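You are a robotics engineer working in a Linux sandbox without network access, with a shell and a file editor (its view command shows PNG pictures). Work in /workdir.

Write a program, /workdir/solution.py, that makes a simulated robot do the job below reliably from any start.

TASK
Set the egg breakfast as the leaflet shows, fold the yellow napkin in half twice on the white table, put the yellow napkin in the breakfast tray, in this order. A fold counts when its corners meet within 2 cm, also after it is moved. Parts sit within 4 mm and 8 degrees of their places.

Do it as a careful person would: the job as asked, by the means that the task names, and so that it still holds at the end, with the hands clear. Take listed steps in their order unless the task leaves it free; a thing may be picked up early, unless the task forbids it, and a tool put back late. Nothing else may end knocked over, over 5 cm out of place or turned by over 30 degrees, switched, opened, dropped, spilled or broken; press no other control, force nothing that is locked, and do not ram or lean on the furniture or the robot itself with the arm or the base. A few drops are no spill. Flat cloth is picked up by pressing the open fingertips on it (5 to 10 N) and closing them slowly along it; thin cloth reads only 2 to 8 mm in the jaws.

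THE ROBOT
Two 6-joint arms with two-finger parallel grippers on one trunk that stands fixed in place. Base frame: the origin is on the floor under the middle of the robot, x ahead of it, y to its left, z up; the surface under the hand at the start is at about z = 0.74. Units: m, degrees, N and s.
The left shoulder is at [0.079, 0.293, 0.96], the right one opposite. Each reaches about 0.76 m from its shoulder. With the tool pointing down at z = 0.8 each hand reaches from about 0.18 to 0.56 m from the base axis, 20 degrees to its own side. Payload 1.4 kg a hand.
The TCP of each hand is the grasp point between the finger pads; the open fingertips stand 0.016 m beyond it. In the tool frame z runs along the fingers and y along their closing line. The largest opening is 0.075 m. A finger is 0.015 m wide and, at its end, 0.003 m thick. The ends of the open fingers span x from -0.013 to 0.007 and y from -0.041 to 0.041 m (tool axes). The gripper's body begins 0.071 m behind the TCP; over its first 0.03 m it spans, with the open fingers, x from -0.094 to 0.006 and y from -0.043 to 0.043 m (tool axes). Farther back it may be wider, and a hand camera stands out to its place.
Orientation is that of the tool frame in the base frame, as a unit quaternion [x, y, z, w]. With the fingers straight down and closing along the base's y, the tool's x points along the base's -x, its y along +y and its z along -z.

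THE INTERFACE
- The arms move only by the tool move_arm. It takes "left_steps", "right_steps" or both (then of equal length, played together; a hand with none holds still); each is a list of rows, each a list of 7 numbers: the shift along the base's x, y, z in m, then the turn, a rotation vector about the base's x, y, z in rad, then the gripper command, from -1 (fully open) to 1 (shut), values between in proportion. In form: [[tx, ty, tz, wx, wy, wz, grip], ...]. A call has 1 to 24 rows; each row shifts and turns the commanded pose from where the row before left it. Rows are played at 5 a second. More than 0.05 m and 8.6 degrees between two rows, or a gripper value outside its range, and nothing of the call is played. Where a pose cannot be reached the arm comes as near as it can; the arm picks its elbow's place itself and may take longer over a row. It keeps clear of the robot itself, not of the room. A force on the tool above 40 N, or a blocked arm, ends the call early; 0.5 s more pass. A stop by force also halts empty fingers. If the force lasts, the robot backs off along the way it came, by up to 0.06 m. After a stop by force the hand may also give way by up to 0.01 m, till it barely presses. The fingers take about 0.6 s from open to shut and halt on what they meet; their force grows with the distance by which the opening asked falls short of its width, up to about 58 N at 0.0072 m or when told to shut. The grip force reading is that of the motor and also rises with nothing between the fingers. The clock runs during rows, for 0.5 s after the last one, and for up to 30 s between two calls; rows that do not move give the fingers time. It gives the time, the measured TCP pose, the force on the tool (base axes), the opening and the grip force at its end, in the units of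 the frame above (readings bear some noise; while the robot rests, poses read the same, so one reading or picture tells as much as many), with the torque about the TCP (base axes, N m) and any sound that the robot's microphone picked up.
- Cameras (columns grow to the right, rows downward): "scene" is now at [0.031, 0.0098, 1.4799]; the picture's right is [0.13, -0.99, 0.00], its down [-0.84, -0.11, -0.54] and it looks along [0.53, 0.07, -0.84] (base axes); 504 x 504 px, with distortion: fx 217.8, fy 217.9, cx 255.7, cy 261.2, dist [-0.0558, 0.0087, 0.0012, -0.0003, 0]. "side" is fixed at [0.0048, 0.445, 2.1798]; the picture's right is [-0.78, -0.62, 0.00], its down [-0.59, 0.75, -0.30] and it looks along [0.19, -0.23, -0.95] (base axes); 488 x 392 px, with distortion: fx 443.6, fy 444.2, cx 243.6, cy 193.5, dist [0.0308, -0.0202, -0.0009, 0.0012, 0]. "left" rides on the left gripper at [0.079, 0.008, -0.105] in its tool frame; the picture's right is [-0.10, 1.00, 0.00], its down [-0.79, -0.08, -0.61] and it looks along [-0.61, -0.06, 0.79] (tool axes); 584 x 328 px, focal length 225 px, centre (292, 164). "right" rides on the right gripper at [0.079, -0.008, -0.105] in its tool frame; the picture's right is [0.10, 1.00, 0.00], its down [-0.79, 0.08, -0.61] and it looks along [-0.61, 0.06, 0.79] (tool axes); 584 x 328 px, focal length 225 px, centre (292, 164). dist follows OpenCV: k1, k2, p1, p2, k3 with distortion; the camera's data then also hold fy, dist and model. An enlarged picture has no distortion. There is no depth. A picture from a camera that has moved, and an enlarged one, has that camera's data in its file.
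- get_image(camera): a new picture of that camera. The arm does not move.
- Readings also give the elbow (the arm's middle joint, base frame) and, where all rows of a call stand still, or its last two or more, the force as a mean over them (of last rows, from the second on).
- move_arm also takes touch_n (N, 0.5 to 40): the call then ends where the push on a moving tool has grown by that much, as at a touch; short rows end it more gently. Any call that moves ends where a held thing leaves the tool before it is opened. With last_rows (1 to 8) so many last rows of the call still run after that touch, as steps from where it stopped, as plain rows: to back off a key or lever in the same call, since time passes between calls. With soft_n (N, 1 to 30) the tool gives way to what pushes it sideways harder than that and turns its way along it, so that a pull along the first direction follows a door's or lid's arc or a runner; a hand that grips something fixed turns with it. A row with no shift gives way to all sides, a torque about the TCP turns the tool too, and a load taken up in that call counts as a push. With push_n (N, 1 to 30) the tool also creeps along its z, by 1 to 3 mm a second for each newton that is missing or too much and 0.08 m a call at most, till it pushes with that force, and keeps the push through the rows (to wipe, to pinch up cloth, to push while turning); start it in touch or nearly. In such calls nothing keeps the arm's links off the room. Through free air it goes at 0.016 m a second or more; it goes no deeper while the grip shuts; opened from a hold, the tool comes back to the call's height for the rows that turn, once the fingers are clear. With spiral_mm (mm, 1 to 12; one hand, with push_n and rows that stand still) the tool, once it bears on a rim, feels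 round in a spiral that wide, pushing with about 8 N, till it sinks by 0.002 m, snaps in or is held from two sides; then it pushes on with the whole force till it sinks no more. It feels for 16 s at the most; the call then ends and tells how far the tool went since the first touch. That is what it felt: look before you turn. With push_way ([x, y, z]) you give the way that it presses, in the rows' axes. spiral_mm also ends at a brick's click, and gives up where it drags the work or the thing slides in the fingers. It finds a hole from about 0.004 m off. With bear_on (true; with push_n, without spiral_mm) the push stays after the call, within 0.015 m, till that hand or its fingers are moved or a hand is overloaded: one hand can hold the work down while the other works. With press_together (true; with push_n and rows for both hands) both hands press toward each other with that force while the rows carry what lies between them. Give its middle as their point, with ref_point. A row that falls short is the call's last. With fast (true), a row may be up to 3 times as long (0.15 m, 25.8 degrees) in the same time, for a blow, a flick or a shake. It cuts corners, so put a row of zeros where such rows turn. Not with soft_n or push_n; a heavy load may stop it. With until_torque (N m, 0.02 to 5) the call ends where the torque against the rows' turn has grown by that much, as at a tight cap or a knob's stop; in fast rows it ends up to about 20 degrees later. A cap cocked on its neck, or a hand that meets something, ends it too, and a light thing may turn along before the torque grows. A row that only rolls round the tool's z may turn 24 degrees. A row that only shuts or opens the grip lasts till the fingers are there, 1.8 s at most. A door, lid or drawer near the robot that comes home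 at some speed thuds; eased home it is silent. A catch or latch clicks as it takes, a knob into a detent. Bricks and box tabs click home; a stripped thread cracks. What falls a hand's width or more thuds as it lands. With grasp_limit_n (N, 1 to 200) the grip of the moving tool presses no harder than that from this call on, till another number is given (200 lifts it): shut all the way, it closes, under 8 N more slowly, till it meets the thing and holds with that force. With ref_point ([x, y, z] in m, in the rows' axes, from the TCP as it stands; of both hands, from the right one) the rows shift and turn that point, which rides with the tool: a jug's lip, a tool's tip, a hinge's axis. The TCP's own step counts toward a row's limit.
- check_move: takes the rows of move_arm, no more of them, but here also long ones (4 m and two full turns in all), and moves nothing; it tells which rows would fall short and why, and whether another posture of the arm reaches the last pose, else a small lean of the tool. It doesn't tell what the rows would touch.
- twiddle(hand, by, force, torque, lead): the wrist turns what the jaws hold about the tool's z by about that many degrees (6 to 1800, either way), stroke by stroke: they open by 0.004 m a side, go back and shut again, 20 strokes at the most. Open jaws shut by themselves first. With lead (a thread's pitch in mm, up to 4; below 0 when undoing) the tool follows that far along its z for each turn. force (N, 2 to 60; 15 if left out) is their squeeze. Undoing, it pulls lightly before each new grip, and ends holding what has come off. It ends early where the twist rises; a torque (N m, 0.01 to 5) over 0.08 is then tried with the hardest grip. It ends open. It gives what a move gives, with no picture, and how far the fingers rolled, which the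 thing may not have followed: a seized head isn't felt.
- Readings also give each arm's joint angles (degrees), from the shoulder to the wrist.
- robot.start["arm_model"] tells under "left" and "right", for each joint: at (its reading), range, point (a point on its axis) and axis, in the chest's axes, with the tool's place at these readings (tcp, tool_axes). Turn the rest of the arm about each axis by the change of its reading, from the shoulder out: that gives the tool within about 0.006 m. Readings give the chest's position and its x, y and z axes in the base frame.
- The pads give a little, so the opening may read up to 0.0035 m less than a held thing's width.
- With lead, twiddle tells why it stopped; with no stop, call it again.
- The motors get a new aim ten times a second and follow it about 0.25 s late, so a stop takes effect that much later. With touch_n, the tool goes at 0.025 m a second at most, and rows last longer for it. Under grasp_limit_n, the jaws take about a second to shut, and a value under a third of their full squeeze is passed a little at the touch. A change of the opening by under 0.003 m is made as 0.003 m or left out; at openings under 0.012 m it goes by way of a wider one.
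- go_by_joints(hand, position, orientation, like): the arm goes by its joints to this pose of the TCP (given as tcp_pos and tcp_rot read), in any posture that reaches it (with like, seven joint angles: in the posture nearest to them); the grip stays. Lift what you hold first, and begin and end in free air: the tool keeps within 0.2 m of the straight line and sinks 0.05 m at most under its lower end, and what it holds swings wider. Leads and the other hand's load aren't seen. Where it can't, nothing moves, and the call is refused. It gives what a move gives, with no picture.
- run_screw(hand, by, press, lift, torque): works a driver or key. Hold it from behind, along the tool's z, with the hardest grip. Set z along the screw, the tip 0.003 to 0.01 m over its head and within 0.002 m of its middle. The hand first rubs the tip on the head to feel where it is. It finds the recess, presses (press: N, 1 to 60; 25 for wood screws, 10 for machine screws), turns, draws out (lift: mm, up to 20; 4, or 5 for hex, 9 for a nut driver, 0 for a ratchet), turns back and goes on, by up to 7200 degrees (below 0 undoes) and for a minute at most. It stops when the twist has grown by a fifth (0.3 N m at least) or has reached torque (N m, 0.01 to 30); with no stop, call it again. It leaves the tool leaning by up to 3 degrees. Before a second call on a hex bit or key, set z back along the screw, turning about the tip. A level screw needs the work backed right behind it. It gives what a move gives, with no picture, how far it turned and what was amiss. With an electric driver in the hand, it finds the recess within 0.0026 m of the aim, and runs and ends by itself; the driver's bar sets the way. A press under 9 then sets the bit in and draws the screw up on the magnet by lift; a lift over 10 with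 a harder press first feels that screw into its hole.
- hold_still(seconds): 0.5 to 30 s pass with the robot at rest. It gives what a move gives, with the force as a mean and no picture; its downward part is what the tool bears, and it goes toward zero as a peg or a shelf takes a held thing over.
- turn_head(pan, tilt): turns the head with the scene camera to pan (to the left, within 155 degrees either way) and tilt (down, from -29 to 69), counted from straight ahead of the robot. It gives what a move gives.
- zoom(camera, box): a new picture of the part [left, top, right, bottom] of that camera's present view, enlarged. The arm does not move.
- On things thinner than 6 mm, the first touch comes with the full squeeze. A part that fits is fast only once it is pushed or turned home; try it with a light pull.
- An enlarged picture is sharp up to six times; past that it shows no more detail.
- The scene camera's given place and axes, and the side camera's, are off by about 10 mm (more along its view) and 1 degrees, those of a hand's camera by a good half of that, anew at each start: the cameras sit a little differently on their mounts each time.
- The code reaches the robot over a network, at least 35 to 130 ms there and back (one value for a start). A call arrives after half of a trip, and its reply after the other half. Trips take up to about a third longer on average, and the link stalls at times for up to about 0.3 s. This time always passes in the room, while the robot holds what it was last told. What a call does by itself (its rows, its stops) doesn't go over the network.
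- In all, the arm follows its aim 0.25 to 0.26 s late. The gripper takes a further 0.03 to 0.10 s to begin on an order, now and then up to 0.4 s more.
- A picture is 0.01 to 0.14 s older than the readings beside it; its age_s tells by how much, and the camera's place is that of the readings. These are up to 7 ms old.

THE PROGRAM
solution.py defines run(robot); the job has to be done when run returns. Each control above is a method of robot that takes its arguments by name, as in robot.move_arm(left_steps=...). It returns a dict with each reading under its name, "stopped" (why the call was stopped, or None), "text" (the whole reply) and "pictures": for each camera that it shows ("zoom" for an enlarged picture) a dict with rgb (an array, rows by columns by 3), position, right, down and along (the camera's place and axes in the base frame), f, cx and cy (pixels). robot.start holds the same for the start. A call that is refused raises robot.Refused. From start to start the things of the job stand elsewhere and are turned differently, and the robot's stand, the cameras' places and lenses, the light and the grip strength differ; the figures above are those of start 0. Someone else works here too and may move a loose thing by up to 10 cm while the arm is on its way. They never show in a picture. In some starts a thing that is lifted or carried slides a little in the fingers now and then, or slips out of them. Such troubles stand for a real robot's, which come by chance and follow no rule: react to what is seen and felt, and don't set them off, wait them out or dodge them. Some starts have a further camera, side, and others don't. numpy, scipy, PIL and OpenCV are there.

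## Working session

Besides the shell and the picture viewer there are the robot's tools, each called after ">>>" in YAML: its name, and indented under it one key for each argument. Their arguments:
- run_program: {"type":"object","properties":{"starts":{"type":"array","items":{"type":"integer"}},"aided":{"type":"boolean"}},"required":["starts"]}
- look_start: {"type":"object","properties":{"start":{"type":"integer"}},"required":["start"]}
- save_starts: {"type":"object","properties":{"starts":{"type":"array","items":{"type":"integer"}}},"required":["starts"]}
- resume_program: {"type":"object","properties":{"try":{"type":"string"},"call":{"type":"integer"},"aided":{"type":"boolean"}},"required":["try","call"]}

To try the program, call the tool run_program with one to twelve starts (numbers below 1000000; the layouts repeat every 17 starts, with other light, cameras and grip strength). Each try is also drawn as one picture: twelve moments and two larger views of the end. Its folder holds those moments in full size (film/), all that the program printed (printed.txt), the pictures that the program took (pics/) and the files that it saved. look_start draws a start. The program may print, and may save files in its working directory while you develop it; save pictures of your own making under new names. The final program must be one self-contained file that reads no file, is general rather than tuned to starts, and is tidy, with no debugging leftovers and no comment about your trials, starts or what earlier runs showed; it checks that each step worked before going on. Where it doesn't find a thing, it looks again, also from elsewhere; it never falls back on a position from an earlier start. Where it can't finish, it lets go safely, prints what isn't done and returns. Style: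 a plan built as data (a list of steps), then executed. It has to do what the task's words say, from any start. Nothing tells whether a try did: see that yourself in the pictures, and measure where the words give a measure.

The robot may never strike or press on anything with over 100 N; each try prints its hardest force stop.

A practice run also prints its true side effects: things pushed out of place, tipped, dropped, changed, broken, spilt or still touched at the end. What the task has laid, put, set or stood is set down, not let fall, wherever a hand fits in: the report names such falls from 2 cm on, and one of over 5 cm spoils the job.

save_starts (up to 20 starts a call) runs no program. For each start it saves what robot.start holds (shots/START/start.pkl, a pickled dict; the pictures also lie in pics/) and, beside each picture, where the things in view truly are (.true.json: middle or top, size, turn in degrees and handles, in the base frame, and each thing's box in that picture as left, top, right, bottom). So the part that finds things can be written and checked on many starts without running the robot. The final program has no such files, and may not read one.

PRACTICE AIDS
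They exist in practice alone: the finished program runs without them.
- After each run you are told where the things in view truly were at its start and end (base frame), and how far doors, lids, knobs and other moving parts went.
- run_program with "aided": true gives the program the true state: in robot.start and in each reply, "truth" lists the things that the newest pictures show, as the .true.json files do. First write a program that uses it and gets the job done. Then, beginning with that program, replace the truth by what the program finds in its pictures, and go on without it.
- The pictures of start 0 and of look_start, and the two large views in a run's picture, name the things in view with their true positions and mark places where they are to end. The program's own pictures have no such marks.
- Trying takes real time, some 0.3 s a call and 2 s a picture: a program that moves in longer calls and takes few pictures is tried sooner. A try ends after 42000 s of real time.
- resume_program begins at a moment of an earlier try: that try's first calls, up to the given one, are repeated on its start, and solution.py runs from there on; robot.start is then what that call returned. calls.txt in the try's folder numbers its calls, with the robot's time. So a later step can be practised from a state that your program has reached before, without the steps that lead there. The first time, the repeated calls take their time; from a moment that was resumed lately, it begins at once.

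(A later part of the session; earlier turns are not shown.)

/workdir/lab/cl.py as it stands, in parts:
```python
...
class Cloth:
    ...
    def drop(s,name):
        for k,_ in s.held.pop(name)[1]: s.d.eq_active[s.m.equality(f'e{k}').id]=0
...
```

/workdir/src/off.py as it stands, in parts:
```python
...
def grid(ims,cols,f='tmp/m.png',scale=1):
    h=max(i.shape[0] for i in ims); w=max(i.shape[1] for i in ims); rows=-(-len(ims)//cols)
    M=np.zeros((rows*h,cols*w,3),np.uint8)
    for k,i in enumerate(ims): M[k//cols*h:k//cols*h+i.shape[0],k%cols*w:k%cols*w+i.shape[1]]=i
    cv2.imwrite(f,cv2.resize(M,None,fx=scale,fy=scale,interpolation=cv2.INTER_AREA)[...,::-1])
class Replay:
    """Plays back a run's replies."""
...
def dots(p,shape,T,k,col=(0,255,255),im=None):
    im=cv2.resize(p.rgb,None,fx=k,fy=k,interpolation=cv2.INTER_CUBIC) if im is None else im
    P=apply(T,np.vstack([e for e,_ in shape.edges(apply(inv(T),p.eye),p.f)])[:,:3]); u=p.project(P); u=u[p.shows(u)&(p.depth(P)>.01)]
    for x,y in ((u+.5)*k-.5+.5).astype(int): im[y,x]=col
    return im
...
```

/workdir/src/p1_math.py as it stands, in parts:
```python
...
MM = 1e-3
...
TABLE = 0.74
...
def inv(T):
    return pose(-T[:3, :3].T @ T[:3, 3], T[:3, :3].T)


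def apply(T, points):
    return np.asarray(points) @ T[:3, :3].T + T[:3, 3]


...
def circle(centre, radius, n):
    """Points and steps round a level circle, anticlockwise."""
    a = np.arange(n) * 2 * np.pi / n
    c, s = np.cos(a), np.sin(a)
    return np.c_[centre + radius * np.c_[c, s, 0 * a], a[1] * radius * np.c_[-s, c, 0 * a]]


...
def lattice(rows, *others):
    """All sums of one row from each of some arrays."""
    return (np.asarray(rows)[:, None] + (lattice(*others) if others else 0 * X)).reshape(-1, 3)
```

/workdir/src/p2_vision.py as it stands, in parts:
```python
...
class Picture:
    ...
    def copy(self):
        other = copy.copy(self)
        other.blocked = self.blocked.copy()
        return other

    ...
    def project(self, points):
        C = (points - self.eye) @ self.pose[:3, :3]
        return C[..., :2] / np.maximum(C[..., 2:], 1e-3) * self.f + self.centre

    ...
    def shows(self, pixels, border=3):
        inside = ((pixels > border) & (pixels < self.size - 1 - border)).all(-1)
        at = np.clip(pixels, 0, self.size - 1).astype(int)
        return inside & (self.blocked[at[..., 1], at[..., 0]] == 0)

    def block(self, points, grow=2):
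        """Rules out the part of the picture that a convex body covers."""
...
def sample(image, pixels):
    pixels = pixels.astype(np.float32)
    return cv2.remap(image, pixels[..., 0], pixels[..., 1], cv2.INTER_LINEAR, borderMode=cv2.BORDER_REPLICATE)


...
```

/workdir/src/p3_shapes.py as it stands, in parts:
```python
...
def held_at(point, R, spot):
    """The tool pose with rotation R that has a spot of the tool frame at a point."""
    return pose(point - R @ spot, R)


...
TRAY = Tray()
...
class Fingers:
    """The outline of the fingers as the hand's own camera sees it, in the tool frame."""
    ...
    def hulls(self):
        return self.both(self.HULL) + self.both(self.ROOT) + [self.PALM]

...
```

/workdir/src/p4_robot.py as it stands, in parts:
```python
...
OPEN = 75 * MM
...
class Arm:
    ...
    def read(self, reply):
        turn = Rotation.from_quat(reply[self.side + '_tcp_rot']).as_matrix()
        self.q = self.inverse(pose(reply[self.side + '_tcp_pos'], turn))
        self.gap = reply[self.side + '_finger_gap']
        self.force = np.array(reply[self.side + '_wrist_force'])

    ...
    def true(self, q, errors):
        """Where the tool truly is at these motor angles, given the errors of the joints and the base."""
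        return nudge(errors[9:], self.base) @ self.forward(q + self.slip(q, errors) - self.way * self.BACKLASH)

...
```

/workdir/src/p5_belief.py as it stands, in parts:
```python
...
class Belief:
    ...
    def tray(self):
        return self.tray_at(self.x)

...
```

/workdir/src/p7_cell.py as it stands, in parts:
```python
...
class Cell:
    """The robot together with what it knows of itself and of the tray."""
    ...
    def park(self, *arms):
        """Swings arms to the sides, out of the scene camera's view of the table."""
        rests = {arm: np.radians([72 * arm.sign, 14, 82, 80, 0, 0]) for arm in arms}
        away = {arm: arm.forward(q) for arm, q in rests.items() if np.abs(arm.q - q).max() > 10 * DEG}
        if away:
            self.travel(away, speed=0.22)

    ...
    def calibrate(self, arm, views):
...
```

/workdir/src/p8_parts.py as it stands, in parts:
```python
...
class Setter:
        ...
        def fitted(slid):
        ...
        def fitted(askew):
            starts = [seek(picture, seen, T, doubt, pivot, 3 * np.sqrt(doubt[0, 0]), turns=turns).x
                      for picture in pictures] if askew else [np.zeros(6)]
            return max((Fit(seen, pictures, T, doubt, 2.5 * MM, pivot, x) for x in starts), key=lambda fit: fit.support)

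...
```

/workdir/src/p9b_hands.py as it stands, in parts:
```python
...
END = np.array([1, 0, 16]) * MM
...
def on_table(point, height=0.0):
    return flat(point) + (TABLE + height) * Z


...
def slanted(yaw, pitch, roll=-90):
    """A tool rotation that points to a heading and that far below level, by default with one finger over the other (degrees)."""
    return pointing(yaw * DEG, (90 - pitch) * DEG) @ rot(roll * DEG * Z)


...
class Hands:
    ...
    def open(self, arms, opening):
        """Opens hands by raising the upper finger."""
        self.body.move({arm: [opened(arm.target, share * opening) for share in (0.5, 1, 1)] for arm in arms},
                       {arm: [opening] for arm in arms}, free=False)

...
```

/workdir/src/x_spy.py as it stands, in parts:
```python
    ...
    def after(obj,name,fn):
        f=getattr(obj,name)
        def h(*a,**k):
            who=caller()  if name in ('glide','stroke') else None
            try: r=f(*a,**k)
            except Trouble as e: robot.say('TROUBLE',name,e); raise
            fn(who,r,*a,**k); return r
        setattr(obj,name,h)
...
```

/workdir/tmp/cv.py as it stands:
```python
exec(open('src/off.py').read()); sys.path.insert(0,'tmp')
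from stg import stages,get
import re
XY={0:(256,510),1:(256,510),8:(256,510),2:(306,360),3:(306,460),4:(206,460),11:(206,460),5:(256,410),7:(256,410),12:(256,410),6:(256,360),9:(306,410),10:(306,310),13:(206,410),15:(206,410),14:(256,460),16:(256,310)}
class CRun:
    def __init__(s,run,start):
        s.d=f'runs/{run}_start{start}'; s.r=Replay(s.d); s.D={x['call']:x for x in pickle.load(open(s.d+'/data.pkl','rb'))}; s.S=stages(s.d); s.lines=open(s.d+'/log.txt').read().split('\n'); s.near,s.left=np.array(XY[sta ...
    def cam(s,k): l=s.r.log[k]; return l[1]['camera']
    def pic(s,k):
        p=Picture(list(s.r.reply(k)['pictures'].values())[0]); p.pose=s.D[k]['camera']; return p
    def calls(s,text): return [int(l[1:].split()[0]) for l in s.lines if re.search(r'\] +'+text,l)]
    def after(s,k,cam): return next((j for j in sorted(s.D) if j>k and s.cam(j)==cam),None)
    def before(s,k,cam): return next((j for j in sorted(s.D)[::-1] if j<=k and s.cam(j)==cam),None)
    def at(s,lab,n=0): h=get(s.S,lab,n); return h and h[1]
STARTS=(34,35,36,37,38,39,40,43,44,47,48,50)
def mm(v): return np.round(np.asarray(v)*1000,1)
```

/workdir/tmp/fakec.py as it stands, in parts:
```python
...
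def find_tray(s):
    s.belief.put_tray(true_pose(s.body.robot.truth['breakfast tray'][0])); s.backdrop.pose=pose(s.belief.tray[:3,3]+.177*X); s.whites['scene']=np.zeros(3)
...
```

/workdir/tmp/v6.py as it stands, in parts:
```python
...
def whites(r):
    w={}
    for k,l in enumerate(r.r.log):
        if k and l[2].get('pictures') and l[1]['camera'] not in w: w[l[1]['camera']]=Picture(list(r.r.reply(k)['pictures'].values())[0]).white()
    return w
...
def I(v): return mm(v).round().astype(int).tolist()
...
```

```bash
cd /workdir && cat > tmp/v9.py <<'EOF'
import sys; sys.argv.append('x')
exec(open('tmp/v6.py').read())
r=CRun('028',128); k=r.after(r.calls('present 0')[0],'left'); p=r.pic(k); mount=inv(r.D[k]['arms'][0])@p.pose
for off,h,pitch in (((66,-14,57),-47,40),((35,-14,57),-47,40),((20,-14,57),-47,40),((35,-10,57),-47,50),((45,-10,60),-47,58),((30,-10,60),-47,58),((40,-20,60),-55,50)):
    T=held_at(np.array(off)*MM,slanted(h,pitch),END); q=p.copy(); q.pose=T@mount; q.blocked[:]=0
    for hull in Fingers(OPEN).hulls(): q.block(apply(T,hull),3)
    print(off,h,pitch,'eye',I(q.eye),'corner px',q.project(np.zeros(3)).round())
    for y in (20,0,-30,-60,-80): print('   y',y,''.join('#' if q.shows(q.project(np.array([x,y,0])*MM),8) else '.' for x in range(-60,101,10)))
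EOF
python3 tmp/v9.py; python3 - <<'EOF'
exec(open('/workdir/src/off.py').read())
import os; os.chdir('/workdir')
r=Replay('runs/028_start129')
for k in range(22,28):
    l=r.log[k]; print(k,l[0],len(l[1].get('left_steps',[])),np.round(l[2].get('left_tcp_pos',[0]),4),l[2].get('left_wrist_force'),l[2].get('left_finger_gap'),l[2].get('stopped'))
EOF
sed -n '/^class Body/,$p' src/p4_robot.py; sed -n 75,120p src/p5_belief.py
```

```text
(66, -14, 57) -47 40 eye [-50, -2, 124] corner px [461.  75.]
   y 20 ....#########...#
   y 0 ...##########.###
   y -30 ......###########
   y -60 ........#########
   y -80 ..........#######
(35, -14, 57) -47 40 eye [-81, -2, 124] corner px [405. 110.]
   y 20 .#########...####
   y 0 ##########.######
   y -30 ...##############
   y -60 .....############
   y -80 .......##########
(20, -14, 57) -47 40 eye [-96, -2, 124] corner px [386. 121.]
   y 20 ########....#####
   y 0 ########..#######
   y -30 .################
   y -60 ....#############
   y -80 ......###########
(35, -10, 57) -47 50 eye [-72, -7, 138] corner px [389.  97.]
   y 20 #########...#####
   y 0 .################
   y -30 ...##############
   y -60 ......###########
   y -80 .......##########
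(45, -10, 60) -47 58 eye [-54, -16, 151] corner px [393.  81.]
   y 20 ##########..#####
   y 0 ..###############
   y -30 ....#############
   y -60 .......##########
   y -80 ........#########
(30, -10, 60) -47 58 eye [-69, -16, 151] corner px [374.  96.]
   y 20 #########.#######
   y 0 #################
   y -30 ...##############
   y -60 .....############
   y -80 .......##########
(40, -20, 60) -55 50 eye [-66, -2, 141] corner px [405.  94.]
   y 20 ###########...###
   y 0 .##########.#####
   y -30 ...##############
   y -60 .....############
   y -80 .......##########
22 zoom 0 [0] None None None
23 move_arm 13 [0.35 0.36 0.81] [-1.1, -2.7, 1.0] 0.0749 None
24 move_arm 8 [0.37 0.33 0.76] [-0.2, 2.5, -1.5] 0.0749 None
25 move_arm 2 [0.37 0.33 0.76] [-1.1, 2.4, 2.8] 0.0749 None
26 move_arm 11 [0.38 0.33 0.76] [0.5, 1.2, 0.1] 0.0749 stopped in row 7 (left hand): the force on the tool passed its limit at 40 N (the readings are from after the stop); the commanded pose is now the measured one
27 move_arm 9 [0.35 0.38 0.81] [1.4, 4.5, -3.6] 0.0749 None
class Body:
    """Both arms and the cameras."""

    def __init__(self, robot):
        self.robot = robot
        self.left, self.right = self.arms = [Arm(side, robot.start) for side in ('left', 'right')]
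        self.lenses = dict(robot.start['pictures'])

    def call(self, control, **arguments):
        reply = getattr(self.robot, control)(**arguments)
        for arm in self.arms:
            arm.read(reply)
        return reply

    def play(self, aims, openings=None, **options):
        """Commands the aims, a list of poses for each arm, row by row.  Returns the last reply."""
        rows = {arm: [] for arm in aims}
        for k in range(max(map(len, aims.values()))):
            steps = {}
            for arm, path in aims.items():
                aim = path[min(k, len(path) - 1)]
                steps[arm], arm.aim = motion(aim @ inv(arm.aim), arm.aim[:3, 3]), aim
                if openings and arm in openings:
                    arm.opening = openings[arm][min(k, len(openings[arm]) - 1)]
            parts = 1 + int(max(max(norm(s[:3]) / 0.049, norm(s[3:]) / (8.4 * DEG)) for s in steps.values()))
            for arm, step in steps.items():
                rows[arm] += [[*(step / parts).tolist(), grip_command(arm.opening)]] * parts
        count = len(next(iter(rows.values())))
        size = int(np.ceil(count / np.ceil(count / 24)))
        for k in range(0, count, size):
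            reply = self.call('move_arm', **{arm.side + '_steps': r[k:k + size] for arm, r in rows.items()}, **options)
            short = "robot's body" in reply['text']
            if reply['stopped'] or short:
                break
        if reply['stopped'] or short:
            for arm in aims:
                arm.lose_track()
        if short:
            raise Trouble('an arm came too near the robot itself')
        return reply

    def move(self, paths, openings=None, rest=0, free=True, pushes=(0 * Z,), **options):
        """Takes the tools along true poses, with a push for each row if given.

        Only a move through free air teaches the joints' lags.
        """
        before = {arm: arm.q for arm in paths}
        for arm, path in paths.items():
            if arm.margin(path[-1]) < -1.5 * DEG:
                raise Trouble(f'the {arm.side} arm cannot reach there')
        aims = {arm: [arm.aim_at(T, pushes[min(k, len(pushes) - 1)]) for k, T in enumerate(path + path[-1:] * rest)]
                for arm, path in paths.items()}
        reply = self.play(aims, openings, **options)
        if reply['stopped'] and free:
            raise Trouble('a move was stopped: ' + str(reply['stopped']))
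        for arm in paths:
            if free:
                arm.learn(before[arm])
        return reply

    def settle(self, targets, within=0.6 * MM, tries=4):
        """Corrects the tools until they rest at their targets."""
        for _ in range(tries):
            off = {arm: T for arm, T in targets.items() if norm(arm.pose[:3, 3] - T[:3, 3]) > within}
            if not off:
                break
            for arm in off:
                arm.goal = arm.q
            self.move({arm: [T] for arm, T in off.items()}, rest=1)

    def adjust(self, arm, T, speed=0.05, **options):
        """Takes a tool from where it has come to rest to a pose nearby."""
        arm.goal = arm.q
        return self.move({arm: arm.line(T, speed)}, rest=1, **options)

    def grip(self, arm, opening, rows=1, **options):
        """Changes the opening evenly over so many rows."""
        openings = np.linspace(min(arm.opening, OPEN), opening, rows + 1)[1:]
        return self.play({arm: [arm.aim] * rows}, {arm: openings}, **options)

    def picture(self, camera, box=None):
        """The camera's whole picture, or an enlarged part of it."""
        if box is None:
            return Picture(self.robot.get_image(camera=camera)['pictures'][camera])
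        return Picture(self.robot.zoom(camera=camera, box=[int(round(v)) for v in box])['pictures']['zoom'])

    def turn_head(self, pan, tilt):
        self.call('turn_head', pan=pan, tilt=tilt)
        self.lenses['scene'] = self.robot.get_image(camera='scene')['pictures']['scene']
        picture.pose = camera
        if arm:
            for hull in Fingers(arm.gap).hulls():
                picture.block(apply(arm.pose, hull), 3 * picture.f / lens['f'])
        return picture

    def observe(self, camera, relative, slack, fitted, least):
        """Learns from a good fit of a shape whose pose in the camera's frame is relative(x)."""
        T = camera @ relative(self.x)
        steps = 1e-5 * np.eye(len(self.x))
        H = np.array([motion(camera @ relative(self.x + step) @ inv(T), T[:3, 3]) for step in steps]).T / 1e-5
        S = H @ self.P @ H.T + slack
        fit = fitted(T, S)
        if fit.support < least or fit.count < 20 or fit.strain > 60:
            return None
        self.update(H, S, fit.x, np.linalg.inv(fit.information / 4 + np.linalg.inv(S)))
        return fit

    def see_tray(self, arm, pictures, within, load=()):
        slack = spread(1.8 * MM, 0.3 * DEG) if arm else spread(0.6 * MM, 0.15 * DEG)
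        return self.observe(pictures[0].pose, lambda x: inv(self.camera(arm, x)) @ self.tray_at(x), slack,
                            lambda T, doubt: Fit(Laden(load), pictures, T, doubt, within), 0.3)

    def see_fingers(self, arm, picture):
        """Learns from the fingers' outline how the hand's camera is mounted."""
        blocked, picture.blocked = picture.blocked, np.zeros_like(picture.blocked)
        ways = (picture.pose[:3, :3] * [1, 1, 2]).T
        fit = self.observe(picture.pose, lambda x: inv(self.mount(arm, x)), spread(0.3 * MM, 0.1 * DEG),
                           lambda T, doubt: seek(picture, Fingers(arm.gap), T, doubt, T[:3, 3], 14 * MM, ways), 0.65)
        if fit:
            self.P[self.MOUNT[arm.side]] = self.P[:, self.MOUNT[arm.side]] = 0
        picture.pose, picture.blocked = self.camera(arm, self.x), blocked
        return fit


def frame(lens, points):
    """The box of a camera's picture, in its own proportions, that holds points of the camera's frame."""
    size = np.array(lens['rgb'].shape[1::-1], float)
    pixels = points[:, :2] / np.maximum(points[:, 2:], 0.02) * lens['f'] + [lens['cx'], lens['cy']]
    low, high = np.clip(pixels.min(0), 0, size), np.clip(pixels.max(0), 0, size)
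    half = size * max(((high - low) / size).max(), 1 / 6) / 2
    middle = np.clip((low + high) / 2, half, size - half)
    return np.r_[middle - half, middle + half]
```

```bash
cd /workdir && cat > tmp/v10.py <<'EOF'
import sys; sys.argv.append('x')
exec(open('tmp/v6.py').read())
ims=[]
for s in (129,128,133):
    r=CRun('028',s); r.w=whites(r); k=r.before(r.calls('edges')[0],'scene'); p=r.pic(k); K=r.D[k]['K']; start=on_table(K[2]+.02*X-.02*Y)
    steps=np.arange(-0.02,0.25,0.5*MM); points=lattice(start+np.linspace(0,1,80)[:,None]*.35*X,steps[:,None]*Y); px=p.project(points).reshape(80,-1,2)
    tint=cv2.GaussianBlur(sample(p.channels,px)-r.w['scene'],(0,0),2); drop=(tint[:,:-8,0]-tint[:,8:,0])*p.shows(px[:,8:])*(tint[:,:-8,1]<.3)*(tint[:,8:,1]<.4); drop=np.clip(drop,-.4,.4).mean(0)
    y=start[1]+steps[4:-4]-(r.left+.008); sel=np.abs(y)<.03; print(s,I(y[sel][::4])); print((drop[sel][::4]*100).round().astype(int).tolist())
    im=p.rgb[...,::-1].copy(); a,b=p.project(np.array([[.3,r.left+.008,TABLE],[.7,r.left+.008,TABLE]])).astype(int); cv2.circle(im,tuple(a.tolist()),2,(0,0,255)); cv2.circle(im,tuple(b.tolist()),2,(0,0,255)); ims.append(im)
rows=[np.hstack(ims)]
r=CRun('028',133); hs=[cv2.resize(r.pic(k).rgb[...,::-1],(504,283)) for k in sorted(r.D) if k<20 and r.cam(k)=='left'][:3]; rows.append(np.hstack(hs))
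cv2.imwrite('tmp/m.png',np.vstack(rows))
EOF
python3 tmp/v10.py
```

```text
129 [-30, -28, -26, -24, -22, -20, -18, -16, -14, -12, -10, -8, -6, -4, -2, 0, 2, 4, 6, 8, 10, 12, 14, 16, 18, 20, 22, 24, 26, 28]
[-6, -1, 0, 0, 0, 1, 9, 33, 38, 26, 5, -1, 0, 1, 2, 4, 1, -4, -4, -1, 0, 0, -1, -1, -1, -1, -1, -1, -1, -1]
128 [-30, -28, -26, -24, -22, -20, -18, -16, -14, -12, -10, -8, -6, -4, -2, 0, 2, 4, 6, 8, 10, 12, 14, 16, 18, 20, 22, 24, 26, 28]
[-1, -1, -1, -1, -1, -1, 0, 0, 0, 0, 0, 0, 6, 24, 34, 23, 4, 0, 0, 0, 0, 0, 0, 0, 0, 0, 0, 0, 0, 0]
133 [-30, -28, -26, -24, -22, -20, -18, -16, -14, -12, -10, -8, -6, -4, -2, 0, 2, 4, 6, 8, 10, 12, 14, 16, 18, 20, 22, 24, 26, 28]
[0, 0, 0, 0, 0, 0, 0, 0, 0, 0, 0, 0, 0, 1, 5, 15, 24, 20, 8, 1, -1, -1, 0, 0, 0, 0, 0, 0, 0, 0]
```

View /workdir/tmp/m.png

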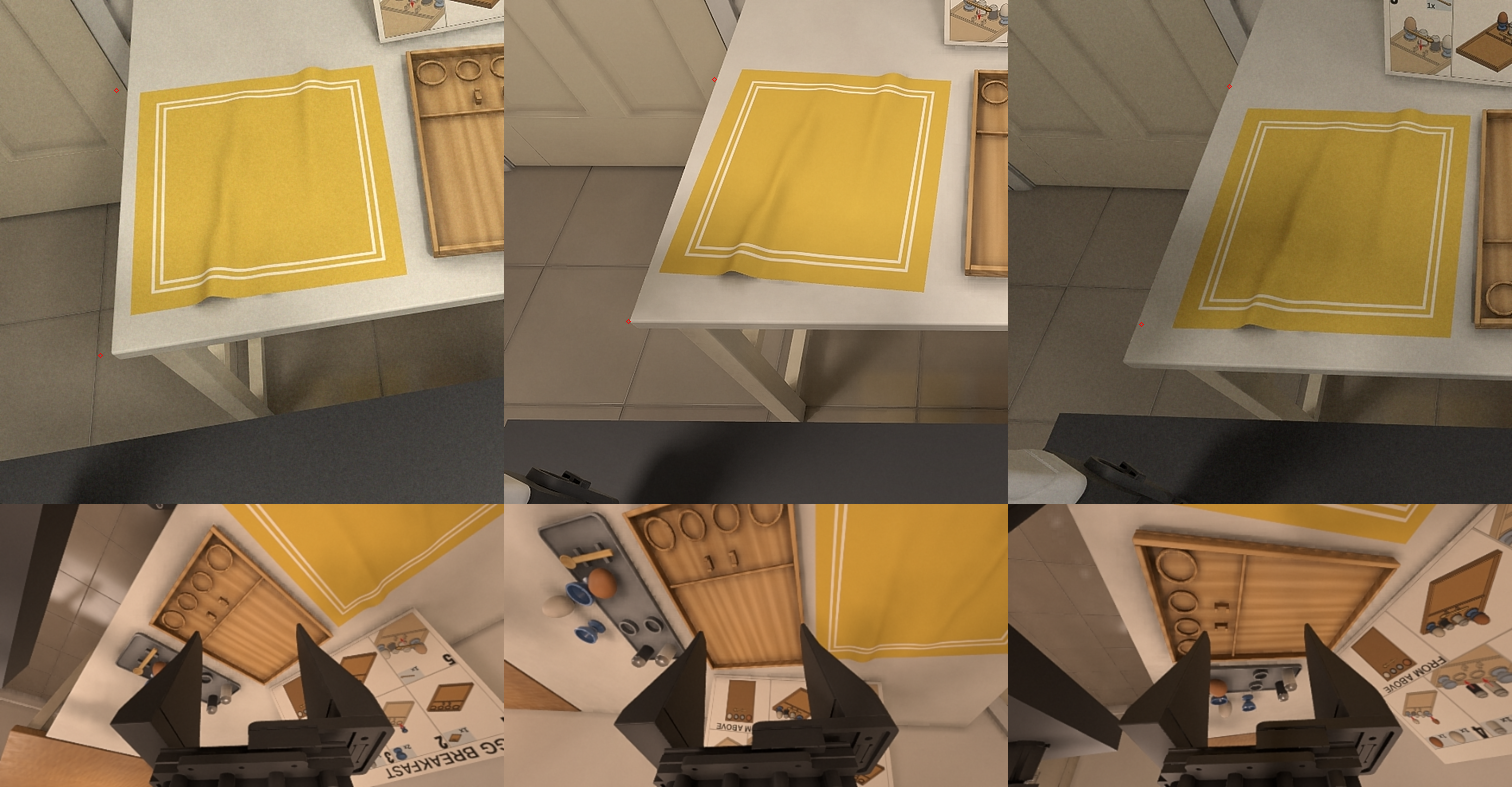

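```bash
cd /workdir && grep -E "survey" runs/028_start129/log.txt | head -2 | cut -c1-170; sed -n 1,45p src/off.py | cut -c1-200; sed -n '/def find_tray/,/def calibrate/p' src/p7_cell.py; sed -n '/^class Fit/,/^def /p' src/p2_vision.py
```

```text
[21 t=47 r=144] survey [338, 343] 0 [[-16, -2], [-15, -17], [2, -14], [2, -1]]    seen [[702, -53, 0], [703, 300, 0], [343, 298, 0], [341, -52, 0]] 
[22 t=47 r=145] survey [338, 343] 0 [[-16, -2], [-16, -17], [2, -14], [2, -1]]    seen [[702, -53, 0], [703, 300, 0], [343, 298, 0], [341, -52, 0]] 
# offline helpers
import glob, json, pickle, sys, time
exec(''.join(open(f).read() for f in sorted(glob.glob('/workdir/src/p[0-9]*.py'))))
np.set_printoptions(precision=2,suppress=True,linewidth=220,legacy='1.25')
def loadd(f):
    d=json.load(open(f.replace('.png','.json'))); d['rgb']=cv2.imread(f)[...,::-1].copy(); return d
def load(f): return Picture(loadd(f))
def draw(p,P,col=(255,0,255),k=1,im=None):
    im=cv2.resize(p.rgb,None,fx=k,fy=k,interpolation=cv2.INTER_CUBIC) if im is None else im
    P=P[p.depth(P)>0.01]
    for u in (p.project(P)+.5)*k-.5:
        if 0<=u[0]<im.shape[1]-2 and 0<=u[1]<im.shape[0]-2: x,y=int(u[0]+.5),int(u[1]+.5); im[y:y+2,x:x+2]=col
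    return im
def overlay(p,shape,T,col=(255,0,255),k=1,im=None):
    return draw(p,apply(T,np.vstack([e for e,_ in shape.edges(apply(inv(T),p.eye),p.f)])[:,:3]),col,k,im)
def grid(ims,cols,f='tmp/m.png',scale=1):
    h=max(i.shape[0] for i in ims); w=max(i.shape[1] for i in ims); rows=-(-len(ims)//cols)
    M=np.zeros((rows*h,cols*w,3),np.uint8)
    for k,i in enumerate(ims): M[k//cols*h:k//cols*h+i.shape[0],k%cols*w:k%cols*w+i.shape[1]]=i
    cv2.imwrite(f,cv2.resize(M,None,fx=scale,fy=scale,interpolation=cv2.INTER_AREA)[...,::-1])
class Replay:
    """Plays back a run's replies."""
    class Refused(Exception): pass
    class End(BaseException): pass
    def __init__(s,d,strict=False):
        s.d=d; s.log=pickle.load(open(d+'/log.pkl','rb')); s.k=0; s.strict=strict
        files=sorted(glob.glob(d+'/pics/*.png')); nums=sorted({int(f.split('/')[-1].split('_')[0]) for f in files})
        ks=[k for k,l in enumerate(s.log) if l[2].get('pictures')]
        s.num=dict(zip(ks,nums)) if len(ks)==len(nums) else dict(zip(ks[::-1],nums[::-1])); s.start=s.reply(0)
    def reply(s,k):
        r=dict(s.log[k][2]); r['pictures']={c:dict(v,rgb=cv2.imread(f'{s.d}/pics/{s.num[k]:03d}_{c}.png')[...,::-1].copy()) for c,v in r.get('pictures',{}).items()}
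        return r
    def __getattr__(s,name):
        def call(**k):
            s.k+=1
            if s.k>=len(s.log) or s.log[s.k][0]!=name: raise Replay.End(f'replay ends at {s.k}: {name}')
            return s.reply(s.k)
        return call
def mkpic(o):
    c=o['cam']; p=Picture(dict(rgb=o['rgb'],position=c[:3,3],right=c[:3,0],down=c[:3,1],along=c[:3,2],f=o['f'],cx=o['c'][0]+.5,cy=o['c'][1]+.5)); p.blocked=o['blocked']; return p
def dots(p,shape,T,k,col=(0,255,255),im=None):
    im=cv2.resize(p.rgb,None,fx=k,fy=k,interpolation=cv2.INTER_CUBIC) if im is None else im
    P=apply(T,np.vstack([e for e,_ in shape.edges(apply(inv(T),p.eye),p.f)])[:,:3]); u=p.project(P); u=u[p.shows(u)&(p.depth(P)>.01)]
    for x,y in ((u+.5)*k-.5+.5).astype(int): im[y,x]=col
    return im
    def find_tray(self):
        """Finds the tray anywhere on the table, with the head turned if need be."""
        belief = self.belief
        for pan in (None, 0, -25, 25):
            if pan is not None:
                self.body.turn_head(pan, 57)
            whole = belief.look(None, box(0.22, 0.72, -0.6, 0.45))
            self.whites['scene'], guess = whole.white(), tray_guess(whole)
            if guess is None:
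                continue
            picture = self.tray_picture(guess)
            guess = Fit(TRAY, [picture], guess, spread(10 * MM, np.array([0.5, 0.5, 4]) * DEG), 12 * MM).pose
            both = [Fit(TRAY, [picture], guess @ pose(rotation=rot(turn * Z)), spread(2 * MM, DEG), 3 * MM)
                    for turn in (0, np.pi)]
            belief.put_tray(max(both, key=lambda fit: fit.support).pose, 20 * MM)
            if belief.see_tray(None, [picture], 8 * MM):
                self.backdrop.pose = pose(belief.tray[:3, 3] + (TRAY.HALF[1] + 5 * MM) * X)
                return
        raise Trouble('the breakfast tray is not to be seen')

    def tray_picture(self, T):
        return self.belief.look(None, apply(T, box(-0.145, 0.145, -0.2, 0.2, 0, 0.02)))

    def tray_view(self, arm, turn, tilt, lean, distance):
        """A reachable pose, clear of the table, from which the hand's camera has the tray in view."""
        centre = self.belief.tray[:3, 3]
        outward = unit((centre - arm.base) * [1, 1, 0])
        R = pointing(heading(outward) + turn * DEG, tilt * DEG, lean * DEG)
        position = centre - R @ (arm.mount[:3, 3] + distance * unit([-0.35, 0, 1]))
        position[2] = max(position[2], SAFE)
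        for back in np.arange(0, 0.4, 0.02):
            T = pose(position - back * outward, R)
            if arm.margin(T) > 4 * DEG:
                return T
        return None

    def calibrate(self, arm, views):
class Fit:
    """A shape's pose, refined from T by its edges in some pictures.

    The covariance is that of a motion about the pivot.  The search starts from the motion x, `within` so many
    metres of the model's edges.  support is the share of the visible model edges that the pictures bear out.
    """

    def __init__(self, shape, pictures, T, covariance, within, pivot=None, x=np.zeros(6)):
        self.pivot = T[:3, 3] if pivot is None else pivot
        prior = np.linalg.inv(covariance)
        self.information, self.support, self.count = np.zeros((6, 6)), 0.0, 0
        scales = [p.scale(T[:3, 3]) for p in pictures]
        width = within / 2
        while True:
            widths = [max(width * scale, 1.2) for scale in scales]
            now = nudge(x, self.pivot) @ T
            sets = [(Edges(p, now, edges, detector, int(2.5 * w + 2)), w) for p, w in zip(pictures, widths)
                    for edges, detector in shape.edges(apply(inv(now), p.eye), p.f)]
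            sets = [(edges, w) for edges, w in sets if edges.count]
            if not sets:
                break
            start, pivot_now = x.copy(), self.pivot + x[:3]
            for _ in range(5):
                pulls = [(edges.pull(x - start, pivot_now, w), 1 / w ** 2) for edges, w in sets]
                self.information = sum(p[0] * weight for p, weight in pulls)
                drive = sum(p[1] * weight for p, weight in pulls)
                x = x + np.linalg.solve(self.information + prior, drive - prior @ x)
            self.count = sum(edges.share.sum() for edges, _ in sets)
            self.support = sum(p[2] for p, _ in pulls) / self.count
            if max(widths) <= 1.2:
                break
            width /= 2
        self.x, self.pose = x, nudge(x, self.pivot) @ T
        self.covariance = np.linalg.inv(self.information + prior)
        self.strain = float(x @ prior @ x)


def match(picture, shape, T, shifts, grain, sides=1):
```

```bash
cd /workdir && cat > tmp/cal.py <<'EOF'
# python3 tmp/cal.py RUN starts  : replays find_tray + calibration
exec(open('src/off.py').read())
VIEWS=[(0,10,0,.42),(35,10,-15,.38),(-30,25,10,.34)]; ims=[]; Fit0=Fit
for s in sys.argv[2:]:
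    r=Replay(f'runs/{sys.argv[1]}_start{s}'); c=Cell(r); L,R=c.body.arms; B=c.belief; obs=B.observe; true=[t for t in r.start['truth'] if t['name']=='breakfast tray'][0]
    look=B.look; last=[0]
    def lk(*a): last[0]=look(*a); return last[0]
    B.look=lk
    def observe(camera,rel,slack,fitted,least):
        got=[]
        def f(T,S): got.append(fitted(T,S)); return got[0]
        res=obs(camera,rel,slack,f,least); g=got[0]
        print(s,'tray' if least<.5 else 'fing','ok' if res else 'NO',f'sup {g.support:.2f} n {g.count:.0f} strain {g.strain:.0f}',(g.x*np.r_[[1000]*3,[57.3]*3]).round(1),'tray err',((B.tray[:2,3]-true['centre'][:2])*1000).round(1),'scene',(B.x[:6]*np.r_[[1000]*3,[57.3]*3]).round(1) if least<.5 else '')
        if least<.5: p=last[0].copy(); p.pose=camera; ims.append(cv2.resize(dots(p,TRAY,g.pose,1.5,(0,0,255)),None,fx=.66,fy=.66,interpolation=cv2.INTER_AREA)[:400,40:540])
        return res
    B.observe=observe
    try:
        c.park(L,R); c.find_tray()
        for a in (R,L): c.calibrate(a,VIEWS); c.park(a)
    except Replay.End as e: print(e)
grid(ims,4,scale=.75)
EOF
python3 tmp/cal.py 028 129 133
```

```text
129 tray ok sup 0.46 n 592 strain 2 [-6.2  1.4 -4.8  1.   0.4 -0. ] tray err [-13.7   2.9] scene [-1.   0.2  1.3  0.5  0.7 -0.5]
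129 fing ok sup 0.87 n 61 strain 3 [ 2.3  6.7 -3.5  0.1 -0.2  0.2] tray err [-13.7   2.9] scene 
129 tray ok sup 0.93 n 94 strain 10 [31.8  6.6  6.1  1.7 -2.6 -4.6] tray err [2.  8.1] scene [ -5.1 -10.1   8.    0.6   0.5  -0.8]
129 fing ok sup 0.90 n 61 strain 0 [-0.  0.  0. -0. -0.  0.] tray err [2.  8.1] scene 
129 tray ok sup 0.92 n 96 strain 3 [-1.5  3.7 -1.7  0.9 -0.1  0.1] tray err [1.5 6.1] scene [-3.5 -9.9  8.   0.6  0.6 -0.8]
129 fing ok sup 0.87 n 61 strain 0 [ 0.   0.   0.1 -0.  -0.   0. ] tray err [1.5 6.1] scene 
129 tray ok sup 0.82 n 98 strain 1 [0.2 1.2 1.5 0.3 0.2 0.2] tray err [2.1 5.8] scene [ -2.5 -10.1   8.3   0.6   0.5  -0.9]
129 fing ok sup 0.89 n 65 strain 9 [ 7.4  9.   5.4  0.2 -0.4  0.3] tray err [2.1 5.8] scene 
129 tray ok sup 0.88 n 52 strain 6 [  3.7 -12.9  -0.2  -0.3   0.1   0.7] tray err [2.4 1.3] scene [  1.3 -10.7   9.    0.7   0.6  -1. ]
129 fing ok sup 0.90 n 65 strain 0 [0.1 0.1 0.  0.  0.  0. ] tray err [2.4 1.3] scene 
129 tray ok sup 0.94 n 100 strain 3 [-4.6 -2.1 -2.6 -0.   0.2  0.1] tray err [ 2.1 -0.1] scene [  0.5 -11.1   9.2   0.7   0.7  -0.7]
129 fing ok sup 0.89 n 65 strain 0 [ 0.1  0.   0.1  0.  -0.   0. ] tray err [ 2.1 -0.1] scene 
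129 tray ok sup 0.92 n 124 strain 3 [-2.1 -1.1  3.7  0.2 -0.1  0. ] tray err [ 1.6 -1.3] scene [  0.9 -11.    9.1   0.7   0.7  -0.7]
133 tray ok sup 0.60 n 669 strain 2 [ 0.2 -0.   7.   0.8  0.4  0. ] tray err [-13.6 -11.6] scene [-1.   2.9 11.2  0.4  0.6 -0.5]
133 fing ok sup 0.91 n 67 strain 10 [ -0.1 -14.2   7.7   0.   -0.3  -0.4] tray err [-13.6 -11.6] scene 
133 tray ok sup 0.79 n 135 strain 7 [ 9.6 12.9 -5.7  0.3  1.7  0.5] tray err [0.1 0.2] scene [-7.  -6.4 18.1  0.5  0.2 -1. ]
133 fing ok sup 0.91 n 67 strain 0 [ 0.1 -0.   0.1  0.  -0.  -0. ] tray err [0.1 0.2] scene 
133 tray ok sup 0.76 n 219 strain 1 [ 1.   1.5  0.7 -0.3 -0.2 -0.3] tray err [-0.4  2.2] scene [-8.3 -6.  17.8  0.5  0.1 -1. ]
133 fing ok sup 0.91 n 67 strain 0 [ 0.1 -0.2  0.1  0.  -0.  -0. ] tray err [-0.4  2.2] scene 
133 tray ok sup 0.74 n 162 strain 3 [-0.9  1.3  2.4  0.3  0.4  0.2] tray err [0.3 2.3] scene [-7.2 -6.4 18.1  0.5  0.1 -1.2]
133 fing ok sup 0.86 n 60 strain 2 [ 2.5 -6.8 -3.4  0.1 -0.3 -0.2] tray err [0.3 2.3] scene 
133 tray NO sup 0.18 n 139 strain 3 [10.9  3.9  5.4 -1.  -0.6  4.3] tray err [0.3 2.3] scene [-7.2 -6.4 18.1  0.5  0.1 -1.2]
133 fing ok sup 0.88 n 60 strain 0 [ 0. -0.  0. -0. -0. -0.] tray err [0.3 2.3] scene 
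133 tray NO sup 0.18 n 183 strain 6 [ 15.  -11.2   7.3   0.2  -4.4  -4.4] tray err [0.3 2.3] scene [-7.2 -6.4 18.1  0.5  0.1 -1.2]
133 fing ok sup 0.83 n 60 strain 0 [ 0.  -0.   0.1  0.  -0.   0. ] tray err [0.3 2.3] scene 
133 tray NO sup 0.16 n 190 strain 1 [ 3.4  1.6 -0.5 -0.3  0.8  0.6] tray err [0.3 2.3] scene [-7.2 -6.4 18.1  0.5  0.1 -1.2]
```

View /workdir/tmp/m.png

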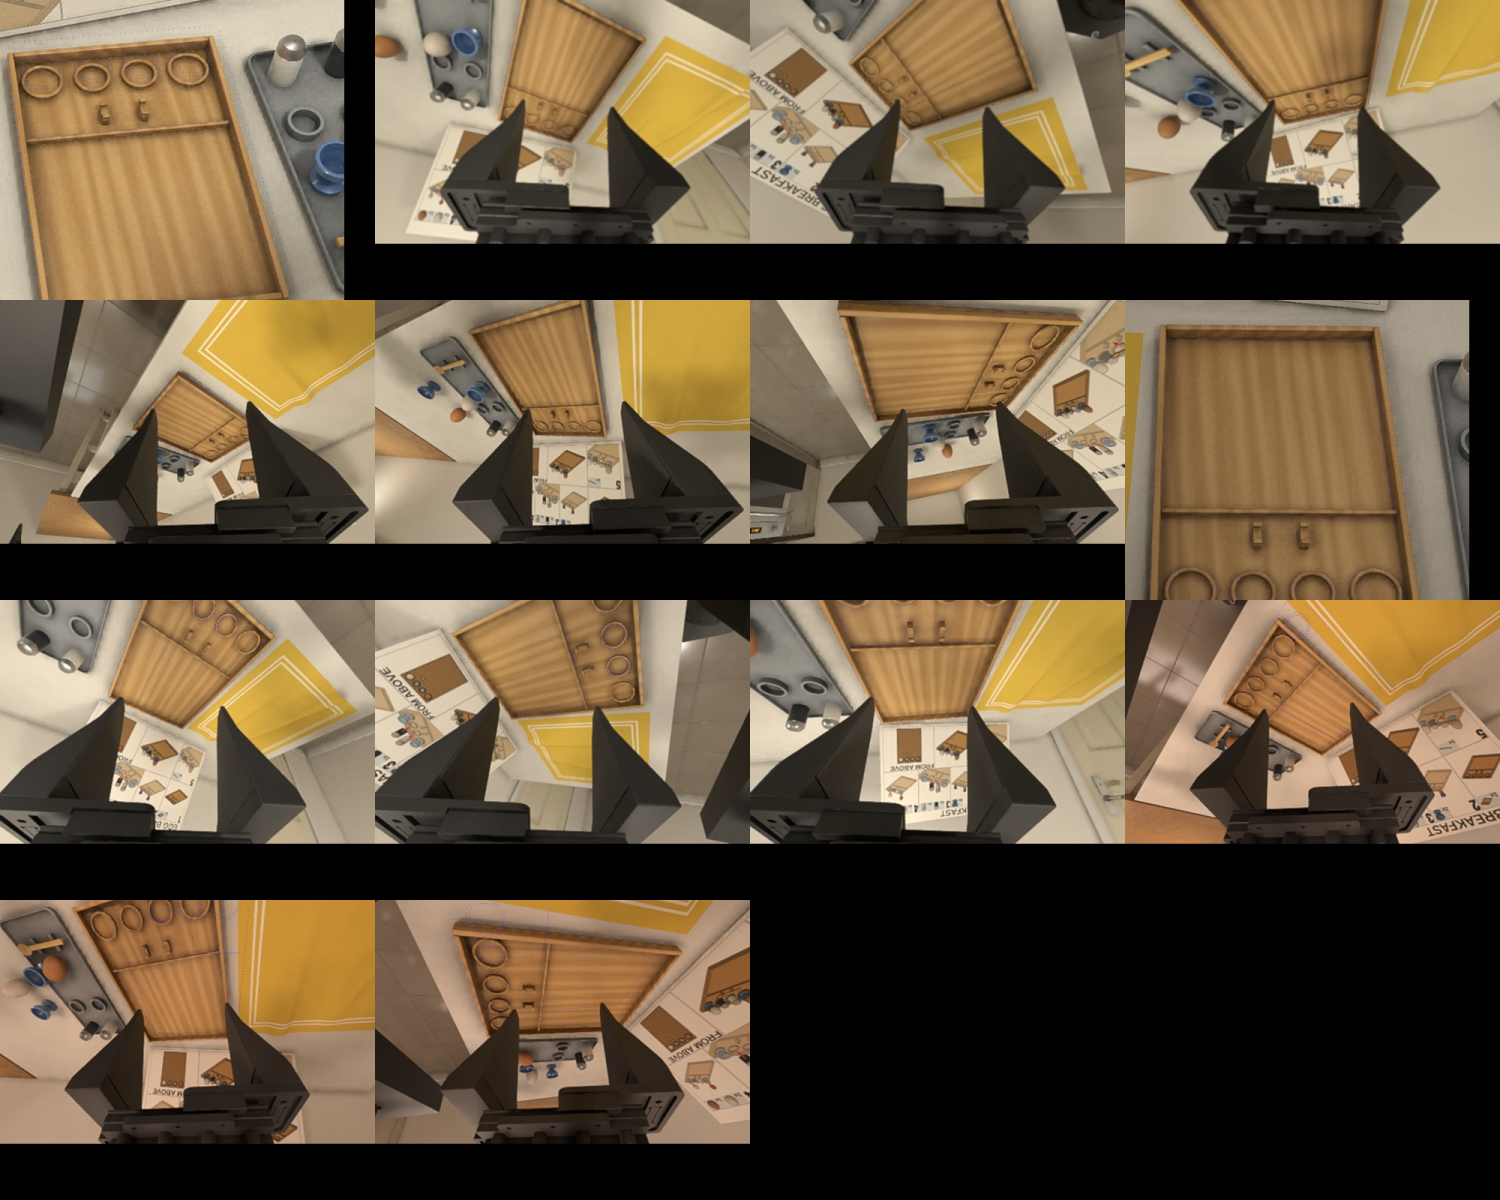

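```bash
cd /workdir && sed -n '76,/^class Fit/p' src/p2_vision.py; sed -n '/^def match/,$p' src/p2_vision.py; sed -n '/^class Tray/,/^class /p' src/p3_shapes.py
```

```text
def sample(image, pixels):
    pixels = pixels.astype(np.float32)
    return cv2.remap(image, pixels[..., 0], pixels[..., 1], cv2.INTER_LINEAR, borderMode=cv2.BORDER_REPLICATE)


# Edges run so that the body is on their left as the camera sees it.  An edge detector gets the steps
# of the channels across an edge, from the body outwards, and tells how much each looks like its edge.

def any_edge(step):
    return (step[..., 0] / 0.035) ** 2 + (step[..., 1] / 0.03) ** 2


def lit_edge(step):
    return (np.minimum(step[..., 0], -0.3 * step[..., 0]) / 0.03) ** 2


def dark_edge(step):
    return (np.maximum(step[..., 0], 0) / 0.08) ** 2


def gated(step, colour_change):
    """Edges count as far as the colour changes across them in the expected way."""
    return np.clip(5 * uniform_filter1d(colour_change, 5, axis=-1), 0, 1) ** 2 * any_edge(step)


def wood_edge(step):
    return gated(step, (0.17 * step[..., 1] - step[..., 2]) / 0.11)


def blue_edge(step):
    return gated(step, step[..., 1] / 0.3)


def golden_edge(step):
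    return gated(step, -np.minimum(step[..., 0], step[..., 1]) / 0.3)


# A tint is a pixel's channels less those of the white table.

def redness(tint):
    return tint[..., 2] - 0.17 * tint[..., 1]


def is_blue(tint):
    return tint[..., 1] < -0.2


def is_brown(tint):
    return (tint[..., 1] > 0.35) & (redness(tint) > 0.14)


def is_golden(tint):
    return (tint[..., 1] > 0.25) & (np.abs(redness(tint) - 0.07) < 0.06)


def is_wood(tint):
    return (tint[..., 1] > 0.3) & (redness(tint) > 0.05)


def is_dark(tint):
    return (np.abs(tint[..., 1] - 0.15) < 0.45) & (tint[..., 0] < -0.9)


def is_pale(tint):
    return (np.abs(tint[..., 1] - 0.08) < 0.18) & (tint[..., 0] > -0.7)


def is_ivory(tint):
    return (np.abs(tint[..., 1] - 0.1) < 0.12) & (tint[..., 0] > -0.65)


class Edges:
    """Model edges laid over one picture, with the edge strength found along each one's normal."""

    def __init__(self, picture, T, edges, detector, reach):
        points = apply(T, edges[:, :3])
        pixels = picture.project(points)
        seen = picture.shows(pixels) & (picture.depth(points) > 0.02)
        self.picture, self.points, self.pixels = picture, points[seen], pixels[seen]
        self.count = int(seen.sum())
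        if self.count:
            step = 10 * (picture.project(self.points + 0.1 * edges[seen, 3:] @ T[:3, :3].T) - self.pixels)
            along, self.share = unit(step), np.minimum(np.linalg.norm(step, axis=1) / 5, 1)
            self.normal = np.c_[-along[:, 1], along[:, 0]]
            stops = np.arange(-reach - 0.5, reach + 1)
            across = self.pixels[:, None] + stops[:, None] * self.normal[:, None]
            values = sum(sample(picture.channels, across + k * along[:, None]) for k in (-1.5, 0, 1.5)) / 3
            self.offsets = stops[1:] - 0.5
            self.strength = detector(np.diff(values, axis=1)) * picture.shows(across[:, 1:], 1)

    def pull(self, x, pivot, width):
        """Normal equations that draw the edges, moved by x, to the picture's edges nearby."""
        picture, points = self.picture, apply(nudge(x, pivot), self.points)
        pixels = picture.project(points)
        offset = ((pixels - self.pixels) * self.normal).sum(1)
        weights = self.strength * np.exp(-0.5 * ((self.offsets - offset[:, None]) / width) ** 2)
        total = weights.sum(1)
        miss = weights @ self.offsets / (total + 1e-12) - offset
        trust = self.share * total / (total + 1) / (1 + (2 * miss / width) ** 2)
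        inward = -((pixels - picture.centre) * self.normal).sum(1)
        gradient = np.c_[picture.f * self.normal, inward] @ picture.pose[:3, :3].T / picture.depth(points)[:, None]
        J = np.c_[gradient, np.cross(points - pivot - x[:3], gradient)]
        return J.T @ (J * trust[:, None]), J.T @ (trust * miss), trust.sum()


class Fit:
def match(picture, shape, T, shifts, grain, sides=1):
    """How far a picture bears out a shape's outline at T, for each of some shifts that lie a grain apart.

    The outline is divided into `sides` by its direction, and the weakest of them count most.
    """
    right, down = picture.slopes(0.55 * grain * picture.scale(T[:3, 3]))
    score, seen, whole = np.zeros((len(shifts), sides)), np.zeros((len(shifts), sides)), np.full(sides, 1e-9)
    for edges, detector in shape.edges(apply(inv(T), picture.eye), picture.f):
        edges = edges[::1 + len(edges) // 48]
        if len(edges):
            points = apply(T, edges[:, :3])
            step = picture.project(points + edges[:, 3:] @ T[:3, :3].T) - picture.project(points)
            side = (np.arctan2(step[:, 1], step[:, 0]) / (2 * np.pi) * sides % sides).astype(int) % sides
            weight = np.linalg.norm(step, axis=1)[:, None] * np.eye(sides)[side]
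            cos, sin = unit(step).T[..., None].astype(np.float32)
            pixels = picture.project(points + shifts[:, None])
            dx, dy, shown = sample(right, pixels), sample(down, pixels), picture.shows(pixels)
            across, along = detector(cos * dy - sin * dx), any_edge(cos * dx + sin * dy)
            score += (shown * across / (across + 6 * along + 0.5)) @ weight
            seen, whole = seen + shown @ weight, whole + weight.sum(0)
    shares = np.sqrt(whole) / np.sqrt(whole).sum()
    return 1 / (1 / (score / np.maximum(seen, (0.6 if sides == 1 else 0.9) * whole) + 0.1) @ shares) - 0.1


def seek(picture, shape, T, doubt, pivot, reach, ways=(X, Y), turns=np.zeros((1, 3))):
    """Fits a shape from the best of some poses round T: turned about the pivot, and shifted by up to the reach."""
    grain = max(reach / 8, 1.5 / picture.scale(pivot))
    steps = np.arange(-int(reach / grain), int(reach / grain) + 1)[:, None] * grain
    shifts, starts, scores = lattice(*(steps * way for way in ways)), [], []
    for turn in turns:
        motions = np.c_[shifts, np.tile(turn, (len(shifts), 1))]
        strain = (motions @ np.linalg.inv(doubt) * motions).sum(1)
        scores.append(match(picture, shape, nudge(np.r_[0, 0, 0, turn], pivot) @ T, shifts, grain) - strain / 300)
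        starts.append(motions)
    return Fit(shape, [picture], T, doubt, 2 * grain, pivot, np.vstack(starts)[np.argmax(scores)])


def likelier(fitted, usual, unusual):
    """The fit for the usual case, unless it is poor and the fit for the unusual one is clearly better."""
    fit = fitted(usual)
    if fit.support > 0.78:
        return fit
    other = fitted(unusual)
    return other if other.support > fit.support + 0.1 else fit
class Tray:
    """The breakfast tray: y runs towards its row of rings, and z from its underside."""
    HALF, HEIGHT, FLOOR, WALL = np.array([120, 172]) * MM, 22 * MM, 6 * MM, 8 * MM
    RING_Y, RING_TOP, RING_WALL, ROUND, SEAM = 133.8 * MM, 12 * MM, 4 * MM, 2 * MM, 6.6 * MM
    RINGS = [(-84 * MM, 19.7 * MM), (-27 * MM, 16.7 * MM), (27 * MM, 16.7 * MM), (84 * MM, 19.7 * MM)]
    FITTINGS = np.array([[0, 50, 0, 112, 56, 14], [19, 68, 0, 25, 90, 21], [0, 110, 0, 108, 158, 12]]) * MM
    BLOCKS = np.array([[-111, 111, 49.5, 54.3], [17.6, 26, 68, 89], [-26, -17.6, 68, 89]]) * MM
    BED = np.array([0, -57, 6]) * MM

    def distances(self, points):
        """How far points lie from the tray's walls and fittings, and over its floor."""
        folded = np.c_[np.abs(points[:, 0]), points[:, 1:]]
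        out = (np.abs(points[:, :2]) - self.HALF).max(1)
        wall = np.hypot(np.maximum(np.abs(out + self.WALL / 2) - self.WALL / 2, 0), np.maximum(points[:, 2] - self.HEIGHT, 0))
        fittings = outside(folded[:, None], self.FITTINGS[:, :3], self.FITTINGS[:, 3:]).min(1)
        return np.minimum(wall, fittings), np.where(out < 0, points[:, 2] - self.FLOOR, 1)

    def edges(self, eye, f):
        (w, l), outline = self.HALF, []
        for side in rectangle(-w, w, -l, l, 0, 6 * MM):
            out = unit(np.cross(side[0, 3:], Z))
            beyond = (eye - side[0, :3]) @ out
            if beyond < 0:
                grazed = unit((eye[2] - self.HEIGHT) * out - beyond * Z)
                side[:, :3] += self.HEIGHT * Z + self.ROUND * (grazed - out - Z)
            outline.append(side[1:-1])
        tops, feet = [], rectangle(-w + self.WALL, w - self.WALL, -l + self.WALL, l - self.WALL, self.SEAM, 3 * MM)
        for x, radius in self.RINGS:
            centre = np.array([x, self.RING_Y, self.RING_TOP])
            tops += [circle(centre, radius + self.RING_WALL, 40), backwards(circle(centre, radius, 36))]
        for x0, x1, y0, y1 in self.BLOCKS:
            feet += map(backwards, rectangle(x0, x1, y0, y1, self.SEAM, 3 * MM))
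        feet = np.vstack(feet)
        feet = feet[(np.cross(Z, unit(feet[:, 3:])) * unit(eye - feet[:, :3])).sum(1) > 0.2]
        inner = np.vstack(tops + [feet])
        rays = eye - inner[:, :3]
        at_rim = inner[:, :3] + rays * (self.HEIGHT - inner[:, 2:3]) / rays[:, 2:]
        in_sight = (np.abs(at_rim[:, :2]) < self.HALF - self.WALL - MM).all(1)
        resolved = f * self.RING_WALL * rays[:, 2] / (rays ** 2).sum(1) > 2.2
        return [(np.vstack(outline), wood_edge), (inner[in_sight & resolved], lit_edge)]


class Turned:
```

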